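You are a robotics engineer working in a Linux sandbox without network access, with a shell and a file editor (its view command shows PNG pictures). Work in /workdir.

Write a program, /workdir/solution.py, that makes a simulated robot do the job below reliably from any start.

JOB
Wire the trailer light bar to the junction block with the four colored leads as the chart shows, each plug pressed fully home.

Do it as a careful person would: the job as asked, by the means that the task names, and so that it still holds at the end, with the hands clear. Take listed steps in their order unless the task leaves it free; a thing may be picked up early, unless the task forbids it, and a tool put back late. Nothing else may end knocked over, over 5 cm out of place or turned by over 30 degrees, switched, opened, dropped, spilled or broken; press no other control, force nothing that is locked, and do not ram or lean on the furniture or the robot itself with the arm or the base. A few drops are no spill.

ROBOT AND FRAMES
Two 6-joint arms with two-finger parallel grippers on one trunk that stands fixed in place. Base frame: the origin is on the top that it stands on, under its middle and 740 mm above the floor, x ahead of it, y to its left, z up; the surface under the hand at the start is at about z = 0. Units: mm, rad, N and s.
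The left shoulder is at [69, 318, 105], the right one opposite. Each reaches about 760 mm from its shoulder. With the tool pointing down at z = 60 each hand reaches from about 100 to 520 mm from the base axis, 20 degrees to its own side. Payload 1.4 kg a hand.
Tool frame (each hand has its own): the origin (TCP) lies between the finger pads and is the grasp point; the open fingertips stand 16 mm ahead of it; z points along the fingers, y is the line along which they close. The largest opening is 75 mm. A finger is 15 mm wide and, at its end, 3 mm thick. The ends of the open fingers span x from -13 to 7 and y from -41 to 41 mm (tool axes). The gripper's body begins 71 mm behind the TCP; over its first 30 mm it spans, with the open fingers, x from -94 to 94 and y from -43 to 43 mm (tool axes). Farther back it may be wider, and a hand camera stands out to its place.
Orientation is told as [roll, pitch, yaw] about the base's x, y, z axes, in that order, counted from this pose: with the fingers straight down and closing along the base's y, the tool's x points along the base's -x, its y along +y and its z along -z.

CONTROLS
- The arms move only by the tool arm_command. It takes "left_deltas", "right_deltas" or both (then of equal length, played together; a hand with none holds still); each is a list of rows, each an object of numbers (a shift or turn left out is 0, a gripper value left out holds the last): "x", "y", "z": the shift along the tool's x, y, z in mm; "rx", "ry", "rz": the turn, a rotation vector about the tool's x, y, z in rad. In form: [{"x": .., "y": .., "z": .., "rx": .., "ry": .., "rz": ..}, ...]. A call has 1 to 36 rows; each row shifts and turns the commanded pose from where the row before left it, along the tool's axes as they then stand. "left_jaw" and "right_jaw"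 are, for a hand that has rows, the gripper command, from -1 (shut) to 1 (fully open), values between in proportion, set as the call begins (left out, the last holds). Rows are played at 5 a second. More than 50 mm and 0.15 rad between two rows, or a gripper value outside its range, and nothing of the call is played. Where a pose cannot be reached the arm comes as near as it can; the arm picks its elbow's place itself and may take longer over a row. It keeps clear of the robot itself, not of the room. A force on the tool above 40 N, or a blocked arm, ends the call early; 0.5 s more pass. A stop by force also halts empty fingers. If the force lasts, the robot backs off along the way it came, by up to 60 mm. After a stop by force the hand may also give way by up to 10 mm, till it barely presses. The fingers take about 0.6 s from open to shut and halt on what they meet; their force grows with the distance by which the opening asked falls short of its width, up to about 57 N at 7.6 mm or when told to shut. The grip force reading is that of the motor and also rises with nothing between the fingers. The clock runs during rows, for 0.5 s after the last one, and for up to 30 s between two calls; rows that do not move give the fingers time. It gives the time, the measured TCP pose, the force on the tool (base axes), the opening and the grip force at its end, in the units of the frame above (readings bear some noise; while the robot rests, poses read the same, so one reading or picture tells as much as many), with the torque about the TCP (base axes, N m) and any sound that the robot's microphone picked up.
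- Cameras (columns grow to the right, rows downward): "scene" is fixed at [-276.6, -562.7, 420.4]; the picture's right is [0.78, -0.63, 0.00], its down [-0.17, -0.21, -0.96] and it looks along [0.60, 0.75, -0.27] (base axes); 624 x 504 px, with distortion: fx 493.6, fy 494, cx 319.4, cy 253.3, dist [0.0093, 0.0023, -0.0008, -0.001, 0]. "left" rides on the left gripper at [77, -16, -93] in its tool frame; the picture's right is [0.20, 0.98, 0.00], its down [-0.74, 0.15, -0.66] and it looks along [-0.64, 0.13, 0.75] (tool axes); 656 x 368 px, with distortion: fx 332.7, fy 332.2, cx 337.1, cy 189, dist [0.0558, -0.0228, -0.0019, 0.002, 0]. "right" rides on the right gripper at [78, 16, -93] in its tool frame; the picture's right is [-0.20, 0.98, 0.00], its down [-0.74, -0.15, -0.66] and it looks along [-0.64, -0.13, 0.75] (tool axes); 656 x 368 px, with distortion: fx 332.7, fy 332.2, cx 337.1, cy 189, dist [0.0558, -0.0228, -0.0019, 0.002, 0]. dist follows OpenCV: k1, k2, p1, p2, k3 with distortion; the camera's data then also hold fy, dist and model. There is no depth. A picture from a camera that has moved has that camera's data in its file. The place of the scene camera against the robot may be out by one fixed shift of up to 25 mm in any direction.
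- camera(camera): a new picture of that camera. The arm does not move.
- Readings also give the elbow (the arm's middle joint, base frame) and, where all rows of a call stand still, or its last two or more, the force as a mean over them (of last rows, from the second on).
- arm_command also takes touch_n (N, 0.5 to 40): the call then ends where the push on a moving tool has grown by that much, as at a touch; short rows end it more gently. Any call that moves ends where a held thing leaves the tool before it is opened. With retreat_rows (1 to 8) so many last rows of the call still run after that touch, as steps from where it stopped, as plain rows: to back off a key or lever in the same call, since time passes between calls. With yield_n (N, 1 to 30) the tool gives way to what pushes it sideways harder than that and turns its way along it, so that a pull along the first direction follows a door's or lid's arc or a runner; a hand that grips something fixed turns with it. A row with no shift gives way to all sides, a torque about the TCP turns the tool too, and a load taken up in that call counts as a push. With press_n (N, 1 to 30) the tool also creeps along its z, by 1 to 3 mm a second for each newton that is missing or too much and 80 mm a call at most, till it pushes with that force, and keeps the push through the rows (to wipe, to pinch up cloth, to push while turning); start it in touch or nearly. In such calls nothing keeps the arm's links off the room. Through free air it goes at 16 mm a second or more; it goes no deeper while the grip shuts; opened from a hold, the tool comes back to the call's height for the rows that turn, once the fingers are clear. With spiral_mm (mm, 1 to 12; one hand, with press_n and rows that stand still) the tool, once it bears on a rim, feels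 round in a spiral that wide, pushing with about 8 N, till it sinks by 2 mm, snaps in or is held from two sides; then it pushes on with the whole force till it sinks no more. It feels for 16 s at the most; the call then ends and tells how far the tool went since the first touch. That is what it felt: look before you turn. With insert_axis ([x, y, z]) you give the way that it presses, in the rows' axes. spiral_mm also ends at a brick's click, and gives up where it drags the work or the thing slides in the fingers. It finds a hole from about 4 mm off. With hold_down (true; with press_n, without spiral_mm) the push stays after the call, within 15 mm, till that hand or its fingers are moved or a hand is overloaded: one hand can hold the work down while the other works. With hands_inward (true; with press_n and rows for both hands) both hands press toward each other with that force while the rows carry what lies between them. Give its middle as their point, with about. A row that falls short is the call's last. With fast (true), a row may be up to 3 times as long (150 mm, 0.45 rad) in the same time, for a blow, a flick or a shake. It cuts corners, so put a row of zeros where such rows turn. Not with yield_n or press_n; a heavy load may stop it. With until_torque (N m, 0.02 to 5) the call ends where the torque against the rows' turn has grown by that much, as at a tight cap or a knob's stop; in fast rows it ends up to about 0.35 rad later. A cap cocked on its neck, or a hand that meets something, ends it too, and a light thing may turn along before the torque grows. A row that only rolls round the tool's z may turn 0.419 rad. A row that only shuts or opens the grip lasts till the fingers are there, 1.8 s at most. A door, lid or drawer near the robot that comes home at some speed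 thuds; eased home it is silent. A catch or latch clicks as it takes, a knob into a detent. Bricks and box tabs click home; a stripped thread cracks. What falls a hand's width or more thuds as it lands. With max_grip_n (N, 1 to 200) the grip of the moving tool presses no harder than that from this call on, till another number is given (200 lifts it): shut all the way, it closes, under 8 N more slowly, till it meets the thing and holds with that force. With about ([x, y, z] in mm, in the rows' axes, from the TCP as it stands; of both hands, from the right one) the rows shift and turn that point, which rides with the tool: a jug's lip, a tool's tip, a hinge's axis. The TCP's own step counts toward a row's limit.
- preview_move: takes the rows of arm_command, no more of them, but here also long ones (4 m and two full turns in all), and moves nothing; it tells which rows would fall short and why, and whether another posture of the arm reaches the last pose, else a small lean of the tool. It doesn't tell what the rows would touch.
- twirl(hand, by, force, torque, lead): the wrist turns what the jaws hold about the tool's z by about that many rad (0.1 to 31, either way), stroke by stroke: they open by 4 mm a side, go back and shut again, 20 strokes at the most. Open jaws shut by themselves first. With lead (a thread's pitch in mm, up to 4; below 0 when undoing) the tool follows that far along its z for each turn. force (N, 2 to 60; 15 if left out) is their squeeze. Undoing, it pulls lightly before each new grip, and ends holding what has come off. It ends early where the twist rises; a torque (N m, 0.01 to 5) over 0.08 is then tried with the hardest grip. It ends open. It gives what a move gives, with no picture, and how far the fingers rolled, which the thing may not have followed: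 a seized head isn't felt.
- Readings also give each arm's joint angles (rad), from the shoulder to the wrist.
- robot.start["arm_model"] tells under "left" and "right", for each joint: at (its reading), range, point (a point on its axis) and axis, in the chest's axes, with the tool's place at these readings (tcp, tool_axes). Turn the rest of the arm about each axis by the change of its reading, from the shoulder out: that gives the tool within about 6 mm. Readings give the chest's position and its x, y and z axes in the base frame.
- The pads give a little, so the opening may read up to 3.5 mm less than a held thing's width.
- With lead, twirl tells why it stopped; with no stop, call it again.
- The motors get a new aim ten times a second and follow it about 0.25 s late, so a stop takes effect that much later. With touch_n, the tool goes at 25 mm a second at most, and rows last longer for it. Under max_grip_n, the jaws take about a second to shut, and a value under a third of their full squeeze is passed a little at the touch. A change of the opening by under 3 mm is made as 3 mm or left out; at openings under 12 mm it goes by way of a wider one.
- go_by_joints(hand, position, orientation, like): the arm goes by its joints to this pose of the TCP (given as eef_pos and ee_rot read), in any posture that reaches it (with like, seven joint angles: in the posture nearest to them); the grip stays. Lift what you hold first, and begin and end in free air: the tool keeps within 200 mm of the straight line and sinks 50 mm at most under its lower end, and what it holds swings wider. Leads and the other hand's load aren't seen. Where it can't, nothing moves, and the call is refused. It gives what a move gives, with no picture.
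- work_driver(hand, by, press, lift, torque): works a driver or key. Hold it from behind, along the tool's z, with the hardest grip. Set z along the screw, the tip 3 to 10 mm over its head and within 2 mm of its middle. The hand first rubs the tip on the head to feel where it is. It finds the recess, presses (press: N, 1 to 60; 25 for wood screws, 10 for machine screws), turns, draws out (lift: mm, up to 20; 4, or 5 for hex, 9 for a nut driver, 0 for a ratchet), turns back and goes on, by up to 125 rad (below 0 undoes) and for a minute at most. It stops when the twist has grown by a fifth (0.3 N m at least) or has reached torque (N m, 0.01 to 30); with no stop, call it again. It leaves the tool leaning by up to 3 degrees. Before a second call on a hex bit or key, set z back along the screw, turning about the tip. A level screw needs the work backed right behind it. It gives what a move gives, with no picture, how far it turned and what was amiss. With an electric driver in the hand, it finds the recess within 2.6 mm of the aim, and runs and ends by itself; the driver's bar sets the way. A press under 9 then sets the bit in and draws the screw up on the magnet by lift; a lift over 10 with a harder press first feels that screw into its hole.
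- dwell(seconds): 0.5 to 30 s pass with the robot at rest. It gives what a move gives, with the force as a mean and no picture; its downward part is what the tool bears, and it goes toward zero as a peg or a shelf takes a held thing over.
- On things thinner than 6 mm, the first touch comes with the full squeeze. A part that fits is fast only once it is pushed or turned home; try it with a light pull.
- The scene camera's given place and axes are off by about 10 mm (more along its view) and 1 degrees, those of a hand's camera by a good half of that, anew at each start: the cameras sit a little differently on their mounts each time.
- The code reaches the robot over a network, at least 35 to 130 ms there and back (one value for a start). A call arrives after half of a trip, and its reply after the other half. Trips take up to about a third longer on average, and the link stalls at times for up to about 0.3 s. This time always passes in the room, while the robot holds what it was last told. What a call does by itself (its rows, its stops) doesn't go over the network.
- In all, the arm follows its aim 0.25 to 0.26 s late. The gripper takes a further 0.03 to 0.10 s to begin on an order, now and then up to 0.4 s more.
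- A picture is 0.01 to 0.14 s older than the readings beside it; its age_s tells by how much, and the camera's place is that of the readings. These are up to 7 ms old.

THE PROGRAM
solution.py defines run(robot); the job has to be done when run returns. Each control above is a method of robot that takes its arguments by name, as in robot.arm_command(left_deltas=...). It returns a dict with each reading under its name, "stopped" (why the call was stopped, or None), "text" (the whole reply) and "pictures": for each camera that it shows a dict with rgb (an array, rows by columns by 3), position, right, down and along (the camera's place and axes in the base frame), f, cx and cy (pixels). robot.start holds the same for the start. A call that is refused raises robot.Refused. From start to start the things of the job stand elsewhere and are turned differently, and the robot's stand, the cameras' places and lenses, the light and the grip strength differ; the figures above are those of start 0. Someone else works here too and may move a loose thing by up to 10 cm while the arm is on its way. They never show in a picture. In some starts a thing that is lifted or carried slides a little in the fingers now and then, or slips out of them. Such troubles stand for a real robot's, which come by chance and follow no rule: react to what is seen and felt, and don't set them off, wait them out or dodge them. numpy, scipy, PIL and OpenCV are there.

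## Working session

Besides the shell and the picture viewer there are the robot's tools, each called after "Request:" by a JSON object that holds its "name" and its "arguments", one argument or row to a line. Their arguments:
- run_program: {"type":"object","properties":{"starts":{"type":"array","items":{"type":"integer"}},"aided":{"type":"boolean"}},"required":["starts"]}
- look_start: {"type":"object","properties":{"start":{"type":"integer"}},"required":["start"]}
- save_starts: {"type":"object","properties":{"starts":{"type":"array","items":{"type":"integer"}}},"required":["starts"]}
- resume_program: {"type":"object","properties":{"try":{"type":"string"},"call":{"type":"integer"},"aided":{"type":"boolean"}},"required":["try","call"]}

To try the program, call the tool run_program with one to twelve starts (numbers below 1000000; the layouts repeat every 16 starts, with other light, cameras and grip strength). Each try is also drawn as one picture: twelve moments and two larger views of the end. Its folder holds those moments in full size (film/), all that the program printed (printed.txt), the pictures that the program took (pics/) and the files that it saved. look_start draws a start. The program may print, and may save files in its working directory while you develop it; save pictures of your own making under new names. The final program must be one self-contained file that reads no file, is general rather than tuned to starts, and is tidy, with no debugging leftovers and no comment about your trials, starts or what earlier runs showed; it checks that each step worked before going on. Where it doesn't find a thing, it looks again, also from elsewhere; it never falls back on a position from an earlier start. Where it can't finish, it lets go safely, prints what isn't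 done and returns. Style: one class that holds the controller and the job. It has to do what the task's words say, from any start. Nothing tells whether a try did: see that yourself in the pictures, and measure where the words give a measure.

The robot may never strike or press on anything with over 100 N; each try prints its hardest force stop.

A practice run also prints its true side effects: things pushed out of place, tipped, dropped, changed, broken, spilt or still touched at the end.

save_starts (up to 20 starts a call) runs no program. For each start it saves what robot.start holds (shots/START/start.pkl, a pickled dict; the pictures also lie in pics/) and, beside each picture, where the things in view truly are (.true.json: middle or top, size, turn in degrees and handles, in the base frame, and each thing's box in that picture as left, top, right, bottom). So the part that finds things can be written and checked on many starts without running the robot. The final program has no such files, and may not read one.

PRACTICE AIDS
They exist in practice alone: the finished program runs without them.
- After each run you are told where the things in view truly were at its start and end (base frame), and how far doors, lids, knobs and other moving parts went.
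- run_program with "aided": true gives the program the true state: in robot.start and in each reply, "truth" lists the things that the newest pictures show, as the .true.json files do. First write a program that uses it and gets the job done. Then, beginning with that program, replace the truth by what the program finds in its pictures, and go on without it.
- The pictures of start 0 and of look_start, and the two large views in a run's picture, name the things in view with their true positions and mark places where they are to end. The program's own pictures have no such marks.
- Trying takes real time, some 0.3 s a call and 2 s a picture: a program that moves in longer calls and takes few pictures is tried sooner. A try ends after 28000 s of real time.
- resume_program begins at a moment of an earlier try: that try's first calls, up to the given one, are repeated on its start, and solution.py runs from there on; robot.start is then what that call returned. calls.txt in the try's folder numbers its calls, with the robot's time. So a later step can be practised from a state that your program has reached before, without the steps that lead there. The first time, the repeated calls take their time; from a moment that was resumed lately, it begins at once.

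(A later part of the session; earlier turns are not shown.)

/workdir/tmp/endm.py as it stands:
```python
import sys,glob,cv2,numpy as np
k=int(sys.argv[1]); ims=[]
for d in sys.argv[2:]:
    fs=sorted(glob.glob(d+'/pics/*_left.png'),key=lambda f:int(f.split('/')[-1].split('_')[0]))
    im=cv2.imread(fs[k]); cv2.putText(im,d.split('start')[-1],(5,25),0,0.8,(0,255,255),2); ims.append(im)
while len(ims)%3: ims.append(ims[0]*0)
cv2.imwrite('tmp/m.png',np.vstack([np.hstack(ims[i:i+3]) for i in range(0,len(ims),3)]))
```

```bash
cd /workdir; sed -n 1,420p solution.py
```

```text
"""Wires the trailer light bar to the junction block with the left arm.

Each plug is found with the hand camera, picked off the bench, stood upright in
the fingers against the end of the block, and pressed into its socket.
"""
import re
from collections import namedtuple
from types import SimpleNamespace

import cv2
import numpy as np
from scipy.ndimage import map_coordinates, maximum_filter
from scipy.spatial.transform import Rotation

UP = np.array([0.0, 0.0, 1.0])
DOWN = np.diag([-1.0, 1.0, -1.0])

# The left arm: shoulder, link lengths, wrist point in the tool frame, joint ranges and stiffness.
SHOULDER = np.array([60.0, 300.0, 105.0])
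UPPER_ARM, FOREARM, WRIST_LINK, ELBOW_SET = 264.0, 252.3, 74.0, 0.2403
WRIST = np.array([-44.0, 0.0, -166.3])
LOWER = np.array([-2.583, -1.536, 0.035, -1.536, 0.035, -2.059])
UPPER = np.array([3.019, 2.059, 3.054, 1.536, 3.107, 2.059])
STIFFNESS = np.array([80.0, 80.0, 80.0, 10.0, 10.0, 10.0]) * 1000

# Spheres (x, y, z, radius) in the tool frame; those of a finger count y from its pad.
HAND = np.array([
    [83, -19, -104, 20], [44, -15, -117, 20], [-10, 25, -84, 22], [-10, -25, -84, 24],
    [-70, 25, -88, 25], [-70, -25, -88, 25], [-40, 0, -90, 30], [-44, 0, -135, 34]], float)
FINGER = np.array([
    [4, 1.5, 13, 2.5], [-5, 1.5, 13, 2.5], [3, 3, 2, 3.5], [-8, 3, 2, 3.5], [-19, 2, 2, 3],
    [1, 5, -12, 5], [-14, 4, -12, 5], [-32, 3, -12, 4], [-2, 8, -30, 8], [-25, 6, -30, 8],
    [-48, 4, -30, 6], [-7, 14, -54, 14], [-40, 10, -54, 13], [-70, 6, -54, 9]], float)
FINGER_SECTIONS = np.array([[[6, 0, 16], [6, 3, 16], [-6, 3, 16], [-6, 0, 16]],
                            [[7, 0, -8], [7, 8, -8], [-28, 4, -8], [-28, 0, -8]],
                            [[8, 0, -52], [8, 29, -52], [-80, 8, -52], [-80, 0, -52]],
                            [[8, 0, -70], [8, 29, -70], [-80, 8, -70], [-80, 0, -70]]], float)
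FINGERTIP = np.array([6.0, 1.65, 15.5])

# The fixture, in its own frame: origin between block sockets 2 and 3, x toward the bar.
SOCKET_Z, RING_RADIUS = 40.0, 9.5
SOCKETS = {"1": (0, 69), "2": (0, 23), "3": (0, -23), "4": (0, -69),
           "LEFT": (158, 150), "TAIL": (158, 50), "GROUND": (158, -50), "RIGHT": (158, -150)}
# Boxes (x from, x to, y from, y to, top): block, its tabs and feed cable, bar, socket boxes, lamps, feet, chart.
BLOCK_END, BAR_FRONT = 93.0, 90.0
SOLIDS = np.array([
    [-44, 18, -BLOCK_END, BLOCK_END, 40], [-25, -2, -113, 113, 7], [18, 52, -9, 9, 30],
    [BAR_FRONT, 190, -365, 365, 26], [143, 173, -165, -135, 40], [143, 173, -65, -35, 40],
    [143, 173, 35, 65, 40], [143, 173, 135, 165, 40], [98, 185, 192, 362, 52], [98, 185, -362, -192, 52],
    [75, 90, 257, 287, 9], [75, 90, -287, -257, 9],
    [205, 450, -320, 320, 50], [230, 450, -320, 320, 140], [270, 450, -320, 320, 280]], float)
# The middle line of the free strip between the block and the robot: y and x of its two ends.
AISLE = ((-100, 100), (-135, -105))
LEAD_LENGTH, FLAT = 470.0, 14.1
CHART = {"white": ("1", "GROUND"), "brown": ("2", "TAIL"),
         "yellow": ("3", "LEFT"), "green": ("4", "RIGHT")}
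TINTS = {"white": (-0.16, -0.19), "brown": (0.14, -0.08), "yellow": (0.0, 0.6), "green": (-0.55, 0.2)}
ORDER = (("yellow", "LEFT"), ("yellow", "3"), ("brown", "2"), ("brown", "TAIL"),
         ("green", "RIGHT"), ("green", "4"), ("white", "GROUND"), ("white", "1"))

# Openings of the fingers, heights at which the hand travels, and the joint angles at which it ends, clear of the work.
OPEN, WIDE, FULL = 25.0, 40.0, 75.0
TRANSIT, OVERHEAD = 165.0, 225.0
PARK = np.array([-1.1, 0.15, 1.2, 1.45, 1.57, 0.0])
SNAG_FORCE, TOUCH_GIVE = 11.0, 0.4
# How a route may be bent: in swing, reach, height, pitch, wrist yaw and roll.
DETOURS = (np.arange(-2, 3) * 0.15, np.arange(-3, 7) * 25, (0, -25, -50), np.arange(-2, 3) * 0.15, 0, 0)
# Where the pin feels for a hole, from the socket's middle.
FEELERS = ((0, 0), (0, 0), (2, 0), (-2, 0), (0, 2.5), (0, -2.5), (4, 0), (-4, 0))
# Points of the tool: where it takes a plug, and the front corner of the fingertips.
PINCH, NAIL = np.array([0.0, 0.0, 11.0]), np.array([6.0, 0.0, 16.0])
UPRIGHT = np.array([2.5, 0.0, 41.5, 0.38])
# Ways to take a lying plug: the hand's quarter turns from the pin's direction, cost, opening, and the choice
# of distances behind the plug's middle, tilts, leans and shifts. Only the first way leads on to a socket.
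Way = namedtuple("Way", "quarter cost jaw backs tilts leans shifts")
LEANS = (0, 0.15, -0.15, 0.3, -0.3)
BY_BODY = Way(0, 0.0, OPEN, (8.5,), (0.5, 0.35, 0.2, 0), LEANS, (0, 3, -3))
WAYS = (BY_BODY, Way(2, 3.5, OPEN, (0,), (0.5, 0.35, 0.2, 0, -0.25), LEANS, (0, 3, -3)),
        *(Way(quarter, 4.0, WIDE, (0,), (0, 0.2, -0.15, -0.3, -0.45), (0, 0.12, -0.12), (0, 4, -4, 7, -7))
          for quarter in (1, 3)),
        *(Way(quarter, 5.5, OPEN, (32, 45, 60), (0.55, 0.3, 0, -0.25), LEANS, (0,)) for quarter in (0, 2)))

# A plug, in its own frame (origin in the middle of the body, z toward the pin), as convex parts.
PIN_TIP, PIN_RADIUS, SHOULDER_Z = 24.0, 2.5, 14.0
BALL, HEEL = PIN_TIP - PIN_RADIUS, 34.0
ROUND = np.array([[np.cos(a), np.sin(a)] for a in np.arange(12) * np.pi / 6])
SQUARE = np.array([[a * x, b * y] for x, y in ((7, 5.7), (5.7, 7)) for a in (-1, 1) for b in (-1, 1)])
PLUG = [np.array([[x, y, z] for outline, z in part for x, y in outline]) for part in (
    ((SQUARE, SHOULDER_Z), (SQUARE, -14)), ((4.4 * ROUND, -14), (2.6 * ROUND, -24)),
    ((2.2 * ROUND, -24), (2.2 * ROUND, -34)), ((2.5 * ROUND, SHOULDER_Z), (2.5 * ROUND, PIN_TIP - 0.7)))]
FACE = np.array([[5, y, z] for y in (-3.5, 0, 3.5) for z in (-11, -5.5, 0, 5.5, 11)] + [[2, 0, -17], [2, 0, -21]])


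def turn(vector):
    return Rotation.from_rotvec(vector).as_matrix()


def turn_between(a, b):
    """The rotation vector, in the axes of a, that takes a to b."""
    return Rotation.from_matrix(np.swapaxes(a, -1, -2) @ b).as_rotvec()


def unit(v):
    return v / np.linalg.norm(v, axis=-1, keepdims=True)


def heading(angle):
    return np.stack([np.cos(angle), np.sin(angle), np.zeros_like(angle)], -1)


def wrap(angle):
    return np.angle(np.exp(1j * angle))


def grid(*values):
    return [g.ravel() for g in np.meshgrid(*values)]


def hand_frame(azimuth, tilt, lean=0.0):
    """Tool axes with the camera side toward azimuth and the fingers tilted toward it."""
    angles = np.stack(np.broadcast_arrays(azimuth + np.pi, lean, tilt), -1)
    return Rotation.from_euler("ZXY", angles).as_matrix() @ DOWN


def linkage(q):
    """Tool position and axes, then shoulder, elbow and wrist, for joint angles (..., 6)."""
    q = np.asarray(q, float)
    out = heading(-q[..., 0])
    side = np.cross(UP, out)

    def link(angle):
        return np.sin(angle)[..., None] * out + np.cos(angle)[..., None] * UP

    shoulder = SHOULDER + 20 * out
    elbow = shoulder + UPPER_ARM * link(q[..., 1])
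    wrist = elbow + FOREARM * link(q[..., 1] + q[..., 2] - ELBOW_SET)
    last = link(q[..., 1:4].sum(-1))
    hinge = np.cross(side, last)
    z = last * np.sin(q[..., 4:5]) - side * np.cos(q[..., 4:5])
    x = hinge * np.cos(q[..., 5:6]) - np.cross(z, hinge) * np.sin(q[..., 5:6])
    axes = np.stack([x, np.cross(z, x), z], -1)
    return wrist + WRIST_LINK * last - axes @ WRIST, axes, shoulder, elbow, wrist


def forward(q):
    return linkage(q)[:2]


def inverse(position, axes):
    """Joint angles for tool poses; NaN where out of reach."""
    w = position + axes @ WRIST - SHOULDER
    azimuth = np.arctan2(w[..., 1], w[..., 0])
    out = heading(azimuth)
    side = np.cross(UP, out)
    x, z = axes[..., 0], axes[..., 2]
    pitch = np.arctan2((z * out).sum(-1), z[..., 2]) % (2 * np.pi)
    last = np.sin(pitch)[..., None] * out + np.cos(pitch)[..., None] * UP
    hinge = np.cross(side, last)
    yaw = np.pi / 2 + np.arcsin(np.clip((z * side).sum(-1), -1, 1))
    roll = -np.arctan2((x * np.cross(z, hinge)).sum(-1), (x * hinge).sum(-1))
    w = w - WRIST_LINK * last - 20 * out
    reach, height = (w * out).sum(-1), w[..., 2]
    cosine = (reach ** 2 + height ** 2 - UPPER_ARM ** 2 - FOREARM ** 2) / (2 * UPPER_ARM * FOREARM)
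    bend = np.arccos(np.where(abs(cosine) <= 1, cosine, np.nan))
    lift = np.arctan2(reach, height) - np.arctan2(FOREARM * np.sin(bend), UPPER_ARM + FOREARM * cosine)
    bend = bend + ELBOW_SET
    return np.stack([-azimuth, lift, bend, pitch - lift - bend, yaw, roll], -1)


def box_distance(points, low, high):
    d = np.maximum(low - points, points - high)
    return np.linalg.norm(np.maximum(d, 0), axis=-1) + np.minimum(d.max(-1), 0)


def segment_distance(points, a, b):
    d = b - a
    t = np.clip(((points - a) * d).sum(-1) / (d * d).sum(-1), 0, 1)
    return np.linalg.norm(points - a - t[..., None] * d, axis=-1)


def sample(image, pixels):
    return map_coordinates(image, [pixels[..., 1], pixels[..., 0]], order=1, mode="nearest")


def ramp(value, zero, one):
    return np.clip((value - zero) / (one - zero), 0, 1)


def hull_distance(corners, pixels):
    """Signed distance of pixels from the convex hull of corners, negative inside."""
    hull = corners[cv2.convexHull(corners.astype(np.float32), returnPoints=False)[:, 0]]
    normals = unit(np.roll(hull, -1, 0) - hull + 1e-9)[:, ::-1] * [1, -1]
    return (pixels @ normals.T - (normals * hull).sum(1)).max(-1)


class Trouble(Exception):
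    """A step did not work out."""


class Wiring:
    """The controller of the left arm and the job."""

    def __init__(self, robot):
        self.robot = robot
        self.state = robot.start
        self.command = self.reading()
        self.band = np.full(6, 0.009)
        self.lead = np.zeros(6)
        self.doubt = 0.5
        self.adrift = False
        self.heard = ""
        self.offset = np.zeros(6)
        picture = robot.start["pictures"]["left"]
        position, axes = forward(self.command)
        view = np.array([picture["right"], picture["down"], picture["along"]]).T
        self.nominal_mount = (axes.T @ (picture["position"] - position),
                              Rotation.from_matrix(axes.T @ view).as_matrix())
        self.mount = self.nominal_mount
        self.lens = np.array([[picture["f"], 0, picture["cx"]], [0, picture["fy"], picture["cy"]], [0, 0, 1]])
        self.distortion = np.array(picture["dist"], float)
        self.size = picture["rgb"].shape[1::-1]
        self.fixture = None
        self.sightings, self.tips, self.first_views = [], [], []
        self.bench = None
        self.seated = {}
        self.hold = None
        self.loose = {colour: [] for colour in CHART}
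        self.way = BY_BODY
        self.tried = []
        self.random = np.random.default_rng(0)

    # ---------------------------------------------------------------- motion

    def reading(self):
        axes = Rotation.from_euler("xyz", self.state["left_ee_rot"]).as_matrix() @ DOWN
        joints = np.delete(np.array(self.state["left_joint angles"], float), 2)
        return (joints + inverse(np.array(self.state["left_eef_pos"], float), axes)) / 2

    def joints(self):
        return self.reading() + self.offset

    def pose(self):
        return forward(self.joints())

    def opening(self):
        return float(self.state["left_opening"])

    def force(self):
        return np.linalg.norm(self.state["left_ft_force"])

    def play(self, commands, jaw=None, force=None, pause=0):
        """Sends joint commands as rows; tells whether all of them were played."""
        while True:
            position, axes = forward(np.vstack([self.command, commands]))
            shifts = np.einsum("nji,nj->ni", axes[:-1], np.diff(position, axis=0))
            turns = turn_between(axes[:-1], axes[1:])
            long = np.flatnonzero((np.linalg.norm(shifts, axis=1) > 48) | (np.linalg.norm(turns, axis=1) > 0.145))
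            if not len(long):
                break
            before = np.vstack([self.command, commands])[long]
            commands = np.insert(commands, long, (before + commands[long]) / 2, axis=0)
        commands = np.vstack([commands] + [commands[-1]] * pause)
        rows = np.vstack([np.hstack([shifts, turns]), np.zeros((pause, 6))])
        extra = {} if jaw is None else {"left_jaw": jaw / 37.5 - 1}
        if force is not None:
            extra["max_grip_n"] = force
        for first in range(0, len(rows), 36):
            deltas = [dict(zip(("x", "y", "z", "rx", "ry", "rz"), row.tolist())) for row in rows[first:first + 36]]
            self.state = self.robot.arm_command(left_deltas=deltas, **extra)
            played = np.vstack([self.command, commands[first:first + 36]])
            self.command = played[-1]
            self.heard += "".join(re.findall(r"heard.*", self.state["text"]))
            short = re.search(r"out of reach.*?row (\d+)", self.state["text"])
            if short or self.state["stopped"]:
                pressing = short and not self.state["stopped"] and self.force() > 8
                self.command = played[int(short[1]) - 1] if pressing else self.reading()
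                self.lead, self.adrift = np.zeros(6), True
                return False
        return True

    def anchor(self):
        """Makes the robot's commanded pose known again after a call was cut short."""
        here = self.reading()
        try:
            self.state = self.robot.go_by_joints(
                hand="left", position=list(self.state["left_eef_pos"]), orientation=list(self.state["left_ee_rot"]),
                like=list(self.state["left_joint angles"]))
        except self.robot.Refused:
            return
        self.command, self.lead, self.doubt, self.adrift = here, np.zeros(6), 0.3, False

    def follow(self, path, free=True, **options):
        """Moves through joint poses, leading each joint by what its friction holds back."""
        path = np.atleast_2d(path) - self.offset
        last, side, commands = self.reading(), np.zeros(6), []
        start = last
        for q in path:
            moves = abs(q - last) > 0.0012
            side = np.where(moves, np.sign(q - last), side)
            last = np.where(moves, q, last)
            commands.append(q + np.where(side != 0, side * self.band, self.lead))
        done = self.play(np.array(commands), **options)
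        if done:
            lag = self.command - self.reading()
            if free and self.force() < 6:
                steady = (path[-1] - np.vstack([start, path])[max(0, len(path) - 3)]) * side > 0.012
                surprise = np.where(steady, lag - side * self.band, 0)
                self.command = self.command - self.doubt * surprise
                self.band = np.clip(self.band + 0.15 * (1 - self.doubt) * surprise * side, 0.003, 0.03)
                self.doubt = max(0.7 * self.doubt, 0.1)
            self.lead = np.clip(self.command - self.reading(), -self.band, self.band)
        return done

    def line(self, position, axes=None, point=np.zeros(3), step=20.0):
        """The joint path on which a point of the tool goes straight to position."""
        start, start_axes = self.pose()
        start = start + start_axes @ point
        swing = np.zeros(3) if axes is None else turn_between(start_axes, axes)
        count = int(max(np.linalg.norm(position - start), 200 * np.linalg.norm(swing)) / step) + 1
        t = np.arange(1, count + 1)[:, None] / count
        frames = start_axes @ turn(t * swing)
        path = inverse(start + t * (position - start) - frames @ point, frames)
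        if not (self.joint_margin(path) > 0).all():
            raise Trouble("a straight move is out of reach")
        return path

    def unload(self):
        """Takes the push off the tool without moving it."""
        count = int(abs(self.command - self.reading()).max() / 0.05) + 1
        self.play(np.linspace(self.command, self.reading(), count + 1)[1:])
        self.lead = np.zeros(6)

    def deflection(self, q, point, force):
        """How far the joints' aim must lie beyond q for a point of the tool to push with force."""
        position, axes = forward(q[..., None, :] + 1e-5 * np.eye(7, 6, -1))
        places = position + axes @ point
        return (places[..., 1:, :] - places[..., :1, :]) @ force / 1e-5 / STIFFNESS

    def push(self, place, axes, point, force):
        """Pushes a point of the tool down on place with that force."""
        goal = inverse(place - axes @ point, axes)
        aim = goal - self.offset + force * self.deflection(goal, point, -UP)
        return self.play(np.linspace(self.command, aim, 3 + int(abs(aim - self.command).max() / 0.02))[1:])

    def where(self, point):
        position, axes = self.pose()
        return position + axes @ point

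    def grip(self, jaw, force=None, pause=3):
        return self.play(self.command[None], jaw=jaw, force=force, pause=pause)

    # -------------------------------------------------------------- planning

    def joint_margin(self, q):
        q = q - self.offset
        return np.nan_to_num(np.minimum(q - LOWER, UPPER - q).min(-1), nan=-1.0)

    def to_fixture(self, points):
        return (points - self.fixture[0]) @ self.fixture[1]

    def from_fixture(self, points):
        return np.asarray(points, float) @ self.fixture[1].T + self.fixture[0]

    def socket(self, name):
        return self.from_fixture([*SOCKETS[name], SOCKET_Z])

    @staticmethod
    def spheres(position, axes, opening):
        finger = FINGER + [0, opening / 2, 0, 0]
        balls = np.vstack([HAND, finger, finger * [1, -1, 1, 1]])
        return position[..., None, :] + balls[:, :3] @ np.swapaxes(axes, -1, -2), balls[:, 3]

    def body_clearance(self, q, opening):
        """How far the hand stays from the robot itself, as the robot reckons it."""
        position, axes, shoulder, elbow, wrist = linkage(q - self.offset)
        centres, radii = self.spheres(position, axes, opening)
        radii = np.maximum(radii, 8)
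        foot = SHOULDER * [1, 1, 0]
        gaps = [segment_distance(centres, shoulder[..., None, :], elbow[..., None, :]) - 30,
                segment_distance(centres, foot, shoulder[..., None, :] + 6 * UP) - 44,
                box_distance(centres, foot - [34, 103, 0], foot + [34, 103, 58]),
                np.linalg.norm(centres[..., :2], axis=-1) - 55]
        mast = np.linalg.norm(wrist[..., :2], axis=-1) - 70
        return np.minimum((np.min(gaps, 0) - radii).min(-1), mast)

    def room_gaps(self, q, opening):
        """How far each sphere stays from the fixture, the chart, seated plugs and, fingertips apart, the bench."""
        centres, radii = self.spheres(*forward(q), opening)
        gap = np.where(radii > 3.5, centres[..., 2], 99)
        if self.fixture is not None:
            local = self.to_fixture(centres)
            plugs = [(u - 8, u + 8, v - 8, v + 8, SOCKET_Z + 42) for u, v in map(SOCKETS.get, self.seated)]
            for u0, u1, v0, v1, top in [*SOLIDS, *plugs]:
                gap = np.minimum(gap, box_distance(local, np.array([u0, v0, -50]), np.array([u1, v1, top])))
        return gap - radii

    def room_clearance(self, q, opening):
        return self.room_gaps(q, opening).min(-1)

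    def feasible(self, q, opening, room=5.0, body=5.0, margin=0.04):
        good = self.joint_margin(q) > margin
        good[good] = self.body_clearance(q[good], opening) > body
        good[good] = self.room_clearance(q[good], opening) > room
        return good

    @staticmethod
    def polar(q):
        """A pose as swing, reach, height, pitch, wrist yaw and roll."""
        position = forward(q)[0]
        return np.array([q[0], (position - SHOULDER) @ heading(-q[0]), position[2], q[1:4].sum(), q[4], q[5]])

    def unpolar(self, poses):
        """Joint angles for polar poses; the fingers lean outward where the wrist would pass its stop."""
        pitch = poses[:, 3].copy()
        out = heading(-poses[:, 0])
        for _ in range(12):
            q = np.column_stack([poses[:, 0], np.zeros((len(poses), 2)), pitch, poses[:, 4:]])
            position, axes = forward(q)
            position = position + (poses[:, 1] - ((position - SHOULDER) * out).sum(1))[:, None] * out
            position[:, 2] = poses[:, 2]
```

```bash
cd /workdir; cmp solution.py tmp/sol_060.py && echo "same file"; ls runs/061_start65603; for d in runs/060_start* runs/061_start*; do echo "== $d"; cat $d/printed.txt; done; python tmp/endm.py -3 runs/061_start*; grep -nE "open\(|pickle|truth|imwrite|np\.load|np\.save" solution.py
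```

```text
same file
calls.txt
film
film.png
pics
printed.txt
solution.py
== runs/060_start4005
== runs/060_start41608
== runs/060_start432009
the yellow plug does not sit well in the fingers
the white plug is out of reach
the white plug was missed
the hand did not get down to the white plug
== runs/060_start4492
the green plug was missed
the green plug was missed
the plug slipped out on the way
the hand did not get down to the white plug
the white plug was missed
the white plug is not where it was
== runs/060_start46414
the white plug is not where it was
== runs/060_start480001
the white plug is not where it was
== runs/060_start4962
the yellow plug does not sit well in the fingers
the hand did not get down to the white plug
== runs/060_start51204
== runs/060_start528011
== runs/060_start5453
== runs/060_start56007
the yellow plug is not where it was
the brown plug slipped out
== runs/060_start576015
the yellow plug does not sit well in the fingers
== runs/061_start6400
the brown plug does not sit well in the fingers
== runs/061_start65603
== runs/061_start672006
== runs/061_start6890
the yellow plug was missed
```

View /workdir/runs/061_start65603/film.png

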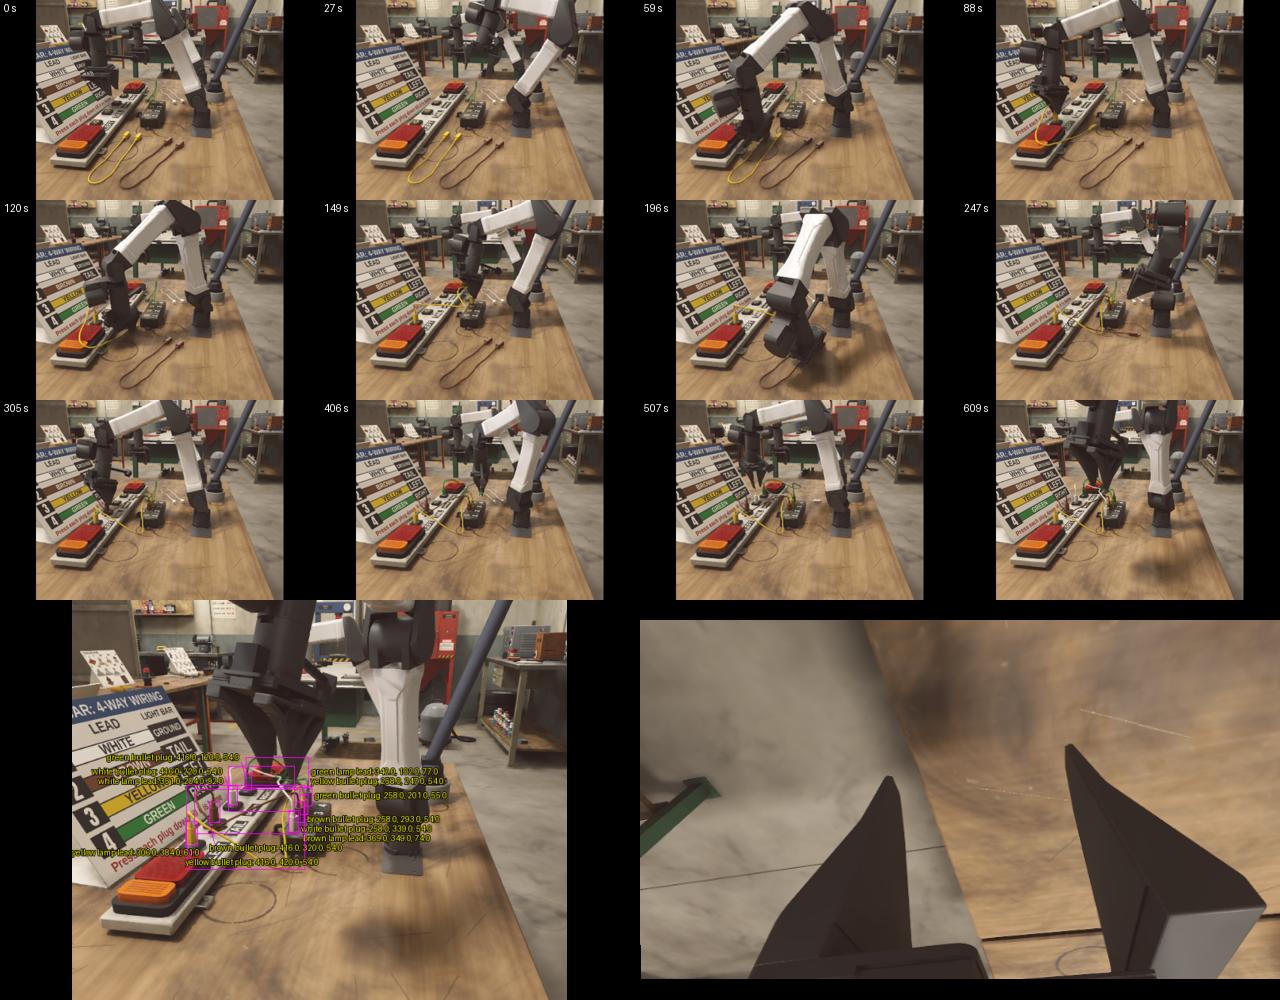

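```bash
cd /workdir; sed -n 1180,1450p solution.py
```

```text
        hold, strength = self.see_hold(view, guess, spread)
        if strength < 0.36 or self.opening() > FLAT + 0.4:
            raise Trouble(f"the {colour} plug does not sit well in the fingers")
        self.hold = hold
        if not self.has_colour(view, hold, colour):
            raise Trouble(f"the plug in the fingers is not {colour}")
        return hold

    def carry(self, goal):
        """Moves a held plug: low for a short way with little turning, else above the other leads."""
        (position, axes), (end, end_axes) = self.pose(), forward(goal)
        near = np.linalg.norm((end - position)[:2]) < 130 and np.linalg.norm(turn_between(axes, end_axes)) < 0.9
        self.travel(goal, 80 if near else TRANSIT)

    def lay_down(self, colour):
        """Lays the held plug on a free part of the bench, turned so that it is easy to take."""
        ball, plug_axes = self.held(self.hold)
        pinch, twist, jaw = ball - BALL * plug_axes[:, 2], self.way.quarter * np.pi / 2, self.way.jaw
        here, side = self.where(pinch), self.pose()[1][:, 1]
        pointing = np.arctan2(side[1], side[0]) + np.pi / 2 - twist
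        u, v, directions = grid(np.arange(-160, 61, 20), np.arange(-340, 341, 20), np.radians(np.arange(0, 360, 20)))
        places = self.from_fixture(np.c_[u, v, np.full(len(u), 9)])
        good = np.min([box_distance(np.c_[u, v], box[[0, 2]], box[[1, 3]]) for box in SOLIDS], 0) > 38
        good &= self.other_plugs(places, here) > 30
        for name in CHART[colour]:
            if name in self.seated:
                good &= np.linalg.norm(places - self.socket(name), axis=1) < 330
        axes = hand_frame(directions + twist, np.clip(np.pi / 2 - self.hold[3], -0.4, 0.5))
        for frames, back in ((hand_frame(directions, 0.35), 0), (axes, 0), (axes, 40)):
            q = inverse(places + back * (0.6 * UP - heading(directions)) - frames @ pinch, frames)
            good[good] = self.feasible(q[good], jaw, room=3, body=15, margin=0.05 if frames is axes else 0.25)
        if not good.any():
            raise Trouble("there is no place to lay the plug")
        swing = wrap(directions - pointing)
        miss = places - here - (40 + 40 * abs(swing))[:, None] * heading(directions - swing / 2)
        cost = np.linalg.norm(miss, axis=1) + 30 * abs(swing)
        for spot, _ in self.tried:
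            cost += 40 * ramp(np.linalg.norm(places - spot, axis=1), 60, 20)
        k = np.flatnonzero(good)[cost[good].argmin()]
        self.carry(q[k])
        self.follow(self.line(places[k] + 8 * max(0, 1 - self.hold[3]) * UP, axes[k], pinch, step=10), free=False)
        self.let_go()
        self.loose[colour].insert(0, (places[k], directions[k]))

    def let_go(self):
        self.unload()
        self.grip(max(OPEN, min(self.opening() + 12, WIDE)), pause=2)
        self.hold = None

    # ------------------------------------------------------ standing a plug up

    def plan_pivot(self, hold):
        """A joint path to an end wall of the block and round the pin, that place, and the way the fingers push.

        The pin creeps up the wall on the way, so that its friction helps the plug to turn.
        """
        ball, plug_axes = self.held(hold)
        heel, t = ball - HEEL * plug_axes[:, 2], np.r_[0, 0, np.linspace(0, 1, 12)]
        plans = []
        for side, u, ease in zip(*grid([-1, 1], [-34, 9], [0, 0.12, 0.24])):
            inward = -side * self.fixture[1][:, 1]
            wall = self.from_fixture([u, side * BLOCK_END, 0])
            tilt = min(np.clip(0.8 - hold[3], -0.5, 0) + ease, 0)
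            axes = hand_frame(np.arctan2(inward[1], inward[0]), (1 - t) * tilt)
            last = np.arcsin(np.clip((axes[-1] @ (NAIL - heel) @ inward - PIN_RADIUS) / HEEL, 0, 0.8))
            slants = (1 - t) * (hold[3] + tilt) + t * last
            places = (wall - np.outer(PIN_RADIUS + HEEL * np.sin(slants), inward) + axes @ (NAIL - heel)
                      + np.outer(5 + 6.5 * ramp(t, 0, 0.6) + HEEL * np.cos(slants), UP))
            places[:2] += np.outer([15, 7], 0.5 * UP - inward)
            places[:, 2] = np.minimum(places[:, 2], wall[2] + 35)
            path = inverse(places - axes @ NAIL, axes)
            if (self.joint_margin(path) > 0.03).all() and self.body_clearance(path, 14).min() > 6:
                gap = self.room_gaps(path, 14)[:, :len(HAND)].min()
                crowded = self.other_plugs(wall - np.outer([8, 25], inward), self.where(PINCH)).min() < 12
                cost = (np.linalg.norm(wall - self.where(PINCH)) / 30 + abs(path[0, 5] - self.joints()[5]) / 2
                        + 10 * max(slants[0] - 0.8, 0) + ease + 8 * ramp(gap, 9, -4) + 2 * crowded + 2 * (u > 0))
                plans.append((cost, path, wall, inward))
        if not plans:
            raise Trouble("the ends of the block are out of reach")
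        return min(plans, key=lambda plan: plan[0])[1:]

    def stand_up(self, colour):
        """Turns the plug in the slackened fingers by easing its pin against an end wall of the block."""
        path, wall, inward = self.plan_pivot(self.hold)
        self.carry(path[0])
        self.follow(path[1:2], jaw=0, force=1, pause=5)
        push = self.deflection(path[-1], NAIL, inward)
        self.follow(path[2:] + np.outer(2.5 * ramp(np.arange(12), 0, 2), push), free=False)
        unturned = ramp((wall - self.where(NAIL)) @ inward, 5, 20)
        self.grip(0, force=200)
        self.unload()
        self.follow(self.line(self.where(NAIL) - 22 * inward + 30 * UP, None, NAIL, step=12))
        hold = self.check_hold(colour, UPRIGHT + unturned * (self.hold - UPRIGHT),
                               np.array([1.5, 0.5, 3, 0.13]) + unturned * np.array([3, 0, 2, 0.1]))
        ball, plug_axes = self.held(hold)
        return hold[3] < 0.62 and (ball - NAIL) @ plug_axes[:, 2] > BALL - SHOULDER_Z + 1.5

    # ------------------------------------------------------------ plugging in

    def plan_insertion(self, name, hold, avoid):
        """The tool axes that hold the plug upright over a socket, with room to press and a view of the hole."""
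        hole, ball = self.socket(name), hold[:3]
        azimuths = np.radians(np.arange(0, 360, 5))
        axes = hand_frame(azimuths, -hold[3])
        good = np.ones(len(azimuths), bool)
        for rise, margin in ((40, 0.03), (18, 0.06), (-8, 0.1)):
            q = inverse(hole + rise * UP - axes @ ball, axes)
            good[good] = self.feasible(q[good], OPEN, room=2, body=10, margin=margin)
        pressed = q[good] + 34 * self.deflection(q[good], ball, -UP)
        good[good] = (self.joint_margin(pressed) > 0.02) & (self.body_clearance(pressed, 14) > 6)
        if not good.any():
            raise Trouble(f"socket {name} is out of reach")
        q, axes, azimuths = q[good], axes[good], azimuths[good]
        cost = 0.5 * abs(q[:, 5] - self.joints()[5]) + ramp(self.room_clearance(q, OPEN), 15, 0)
        eyes = hole + 18 * UP + axes @ (self.mount[0] - ball)
        for other in self.seated:
            for z in (15, 35, 60):
                cost += 0.6 * ramp(segment_distance(self.socket(other) + z * UP, eyes, hole), 26, 12)
        for azimuth in avoid:
            cost += 1.5 * ramp(abs(wrap(azimuths - azimuth)), 0.7, 0)
        k = cost.argmin()
        avoid.append(azimuths[k])
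        return axes[k]

    def probe(self, place, axes, ball, depth):
        """Lowers the pin lightly on a place of a socket; gives the height at which it comes to rest."""
        self.follow(np.vstack([self.line(place + 10 * UP, axes, ball, step=6),
                               [inverse(place + z * UP - axes @ ball, axes) for z in (8, 6)]]))
        self.follow(self.line(place - depth * UP, axes, ball, step=2.5), free=False)
        return self.where(ball)[2] - PIN_RADIUS - place[2]

    def rise(self, ball, height):
        place = self.where(ball)
        self.follow(self.line(np.r_[place[:2], height], None, ball, step=6))

    def press(self, axes, ball, hole):
        """Presses the entered plug down until it snaps, rocking it if it is stiff; tells whether it did.

        Then the grip is eased until the fingers slide down the plug, which lets it settle squarely on its shoulder.
        """
        bottom = np.r_[self.where(ball)[:2], hole[2] - (BALL - SHOULDER_Z)]
        self.heard = ""
        for force, rock in ((21, 0), (28, 0), (34, 0), (34, 0.05), (38, 0.07)):
            for twist in rock * heading(np.arange(4 if rock else 1) * np.pi / 2):
                self.push(bottom, axes @ turn(twist), ball, force)
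            if "snap" in self.heard:
                break
        if "snap" in self.heard and any(self.push(bottom, axes, ball, force) for force in (34, 31, 28)):
            level = self.where(ball)[2]
            for squeeze in (27, 22, 18, 15):
                if self.where(ball)[2] > level - 3:
                    self.grip(0, force=squeeze)
        self.unload()
        return "snap" in self.heard

    def insert(self, colour, name, hold, avoid):
        """Feels for the socket's top, then for its hole, and presses the plug in; tells whether the pin entered."""
        axes, hole = self.plan_insertion(name, hold, avoid), self.socket(name)
        self.travel(inverse(hole + 18 * UP - axes @ hold[:3], axes))
        view = self.look()
        ball = self.check_hold(colour, hold, [0.8, 0.3, 1.2, 0.04], view)[:3]
        ring = self.trace_ring(self.yellowness(view["rgb"]), self.camera(view), hole, least=0.45)
        if ring is not None:
            hole = ring[0]
        ahead = unit(axes[:, 0] * [1, 1, 0])
        aside = np.cross(UP, ahead)
        height = self.probe(hole + 7 * aside, axes, ball, 2) + TOUCH_GIVE
        sight = unit(ball - self.mount[0])
        ball = ball - height * sight / (axes @ sight)[2]
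        entered = False
        for x, y in FEELERS if abs(height) < 4 else ():
            self.rise(ball, hole[2] + 9)
            if not self.holding():
                raise Trouble(f"the {colour} plug slipped out")
            entered = self.probe(hole + x * ahead + y * aside, axes, ball, 5.5) < -2
            if entered:
                break
        if entered and self.press(axes, ball, hole):
            self.grip(OPEN, pause=2)
            self.hold, self.seated[name] = None, colour
        self.rise(ball, hole[2] + 38)
        return entered

    # ----------------------------------------------------------------- the job

    def connect(self, colour, name, grasp):
        """One go at a connection. A plug that can't be taken the right way is only moved to a better place."""
        self.pick(colour, grasp)
        if self.way != BY_BODY:
            self.lay_down(colour)
            return
        ball, plug_axes = self.held(self.check_hold(colour, self.hold + [0, 0, 1, 0], [3.5, 0.5, 1.5, 0.07]))
        if (ball - HEEL * plug_axes[:, 2])[0] < -14:
            raise Trouble(f"the {colour} plug is held too near its pin")
        if not any(self.stand_up(colour) for _ in range(2)):
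            raise Trouble(f"the {colour} plug did not stand up")
        avoid = []
        if not any(self.insert(colour, name, self.hold, avoid) for _ in range(3)):
            raise Trouble(f"the {colour} plug did not find socket {name}")
        if name not in self.seated:
            raise Trouble(f"the {colour} plug did not snap into socket {name}")

    def recover(self, colour):
        """Frees the hand after a setback, laying down what it holds."""
        try:
            if self.hold is not None and self.holding():
                self.lay_down(colour)
                return
        except Trouble:
            pass
        if self.hold is not None:
            self.loose[colour].append((self.where(PINCH) * [1, 1, 0] + 7 * UP, 0.0))
        self.let_go()

    def work(self):
        for colour, name in ORDER:
            self.tried = []
            for _ in range(8):
                grasp = name not in self.seated and self.choose(colour)
                if not grasp:
                    break
                try:
                    self.connect(colour, name, grasp)
                except Trouble as trouble:
                    self.report(trouble)
                    self.recover(colour)

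    def inspect(self):
        """Looks over all sockets; one whose whole ring shows is empty."""
        for u, v, azimuth in ((0, 0, 120), (158, 100, 130), (158, -100, -130), (0, 0, -120)):
            try:
                view = self.view_of(self.from_fixture([u, v, SOCKET_Z]), 320, transit=OVERHEAD,
                                    azimuth=np.radians(azimuth), tilt=0.3, height=OVERHEAD - 25)
            except Trouble:
                continue
            yellow, camera = self.yellowness(view["rgb"]), self.camera(view)
            for name in list(self.seated):
                if self.trace_ring(yellow, camera, self.socket(name), least=0.85) is not None:
                    self.report(f"socket {name} is empty again")
                    del self.seated[name]

    def withdraw(self):
        """Opens the hand and parks it above and beside the work."""
        self.let_go()
        for _ in range(3):
            try:
                return self.travel(PARK + self.offset, OVERHEAD)
            except Trouble as trouble:
                self.report(trouble)

    def report(self, trouble):
        print(trouble)

    def run(self):
        try:
            self.survey()
            for _ in range(4):
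                self.work()
                self.inspect()
                if len(self.seated) == len(SOCKETS):
                    break
        except (Trouble, self.robot.Refused) as trouble:
            self.report(trouble)
        self.withdraw()
        for colour, name in ORDER:
            if name not in self.seated:
                print(f"Not done: the {colour} plug is not in socket {name}.")


def run(robot):
    Wiring(robot).run()
```

```bash
cd /workdir; ls shots | head -3; f=$(ls shots/*/pics/*scene*.true.json 2>/dev/null | head -1); echo $f; head -c 1200 $f; echo; echo ----; cat stub.py; echo ----; for d in runs/060_start51204 runs/060_start528011 runs/060_start5453 runs/061_start65603; do echo "$d: $(grep -c -i snap $d/calls.txt) lines with snap; $(wc -l < $d/calls.txt) calls"; done; tail -25 runs/061_start65603/calls.txt | cut -c1-220; ls runs/061_start65603/pics | tail -20; ls runs/061_start65603/film; grep -l -i "55" tmp/*.txt tmp/*.md 2>/dev/null | head
```

```text
0
1
10
shots/0/pics/000_scene.true.json
{"time_s": 0.0, "things": [{"name": "white lamp lead", "centre": [232.0, 11.0, 3.0], "corners": [[293.0, -61.0, 2.0], [193.0, 115.0, 7.0], [157.0, 93.0, 7.0], [264.0, -76.0, 2.0]], "top_z": 7.0, "box": [270, 341, 392, 375]}, {"name": "white bullet plug", "centre": [145.0, 112.0, 7.0], "size": [14.0, 14.0, 48.0], "yaw": -167.0, "tilt": 90, "foot_top_z": [0.0, 14.0], "box": [245, 344, 271, 357]}, {"name": "white bullet plug", "centre": [181.0, 134.0, 7.0], "size": [14.0, 14.0, 48.0], "yaw": 55.0, "tilt": 90, "foot_top_z": [0.0, 14.0], "box": [256, 335, 280, 346]}, {"name": "brown lamp lead", "centre": [98.0, 521.0, 3.0], "corners": [[155.0, 425.0, 7.0], [80.0, 615.0, 2.0], [51.0, 604.0, 2.0], [115.0, 411.0, 7.0]], "top_z": 7.0, "box": [110, 284, 164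, 299]}, {"name": "yellow lamp lead", "centre": [272.0, 593.0, 3.0], "corners": [[298.0, 485.0, 7.0], [283.0, 688.0, 2.0], [257.0, 688.0, 2.0], [256.0, 483.0, 7.0]], "top_z": 7.0, "box": [181, 261, 227, 282]}, {"name": "yellow bullet plug", "centre": [257.0, 461.0, 7.0], "size": [14.0, 14.0, 48.0], "yaw": 129.0, "tilt": 90, "foot_top_z": [0.0, 14.0], "box": [211, 279, 223, 288]}, {"name": "yellow bullet plug", "centre": [298.0, 463.0, 7.0]
----
import sys; sys.path.insert(0,'/workdir')
from dev import *
def run(robot): main(robot)
----
runs/060_start51204: 0 lines with snap; 400 calls
runs/060_start528011: 0 lines with snap; 379 calls
runs/060_start5453: 0 lines with snap; 370 calls
runs/061_start65603: 0 lines with snap; 366 calls
342 573.5 s arm_command
343 574.5 s arm_command
344 575.7 s arm_command
345 577.1 s arm_command
346 578.9 s arm_command
347 580.1 s arm_command
348 581.3 s arm_command
349 582.7 s arm_command
350 584.1 s arm_command
351 585.5 s arm_command
352 586.9 s arm_command
353 588.1 s arm_command
354 589.5 s arm_command
355 591.9 s arm_command
356 595.4 s arm_command
357 595.5 s camera
358 597.2 s arm_command
359 597.3 s camera
360 601.6 s arm_command
361 601.7 s camera
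362 603.4 s arm_command
363 603.5 s camera
364 604.4 s arm_command
365 605.8 s arm_command
366 609.4 s arm_command
346_left.json
346_left.png
348_left.json
348_left.png
351_left.json
351_left.png
364_left.json
364_left.png
375_left.json
375_left.png
381_left.json
381_left.png
402_left.json
402_left.png
404_left.json
404_left.png
406_left.json
406_left.png
408_left.json
408_left.png
00_0s.png
01_27s.png
02_59s.png
03_88s.png
04_120s.png
05_149s.png
06_196s.png
07_247s.png
08_305s.png
09_406s.png
10_507s.png
11_609s.png
```

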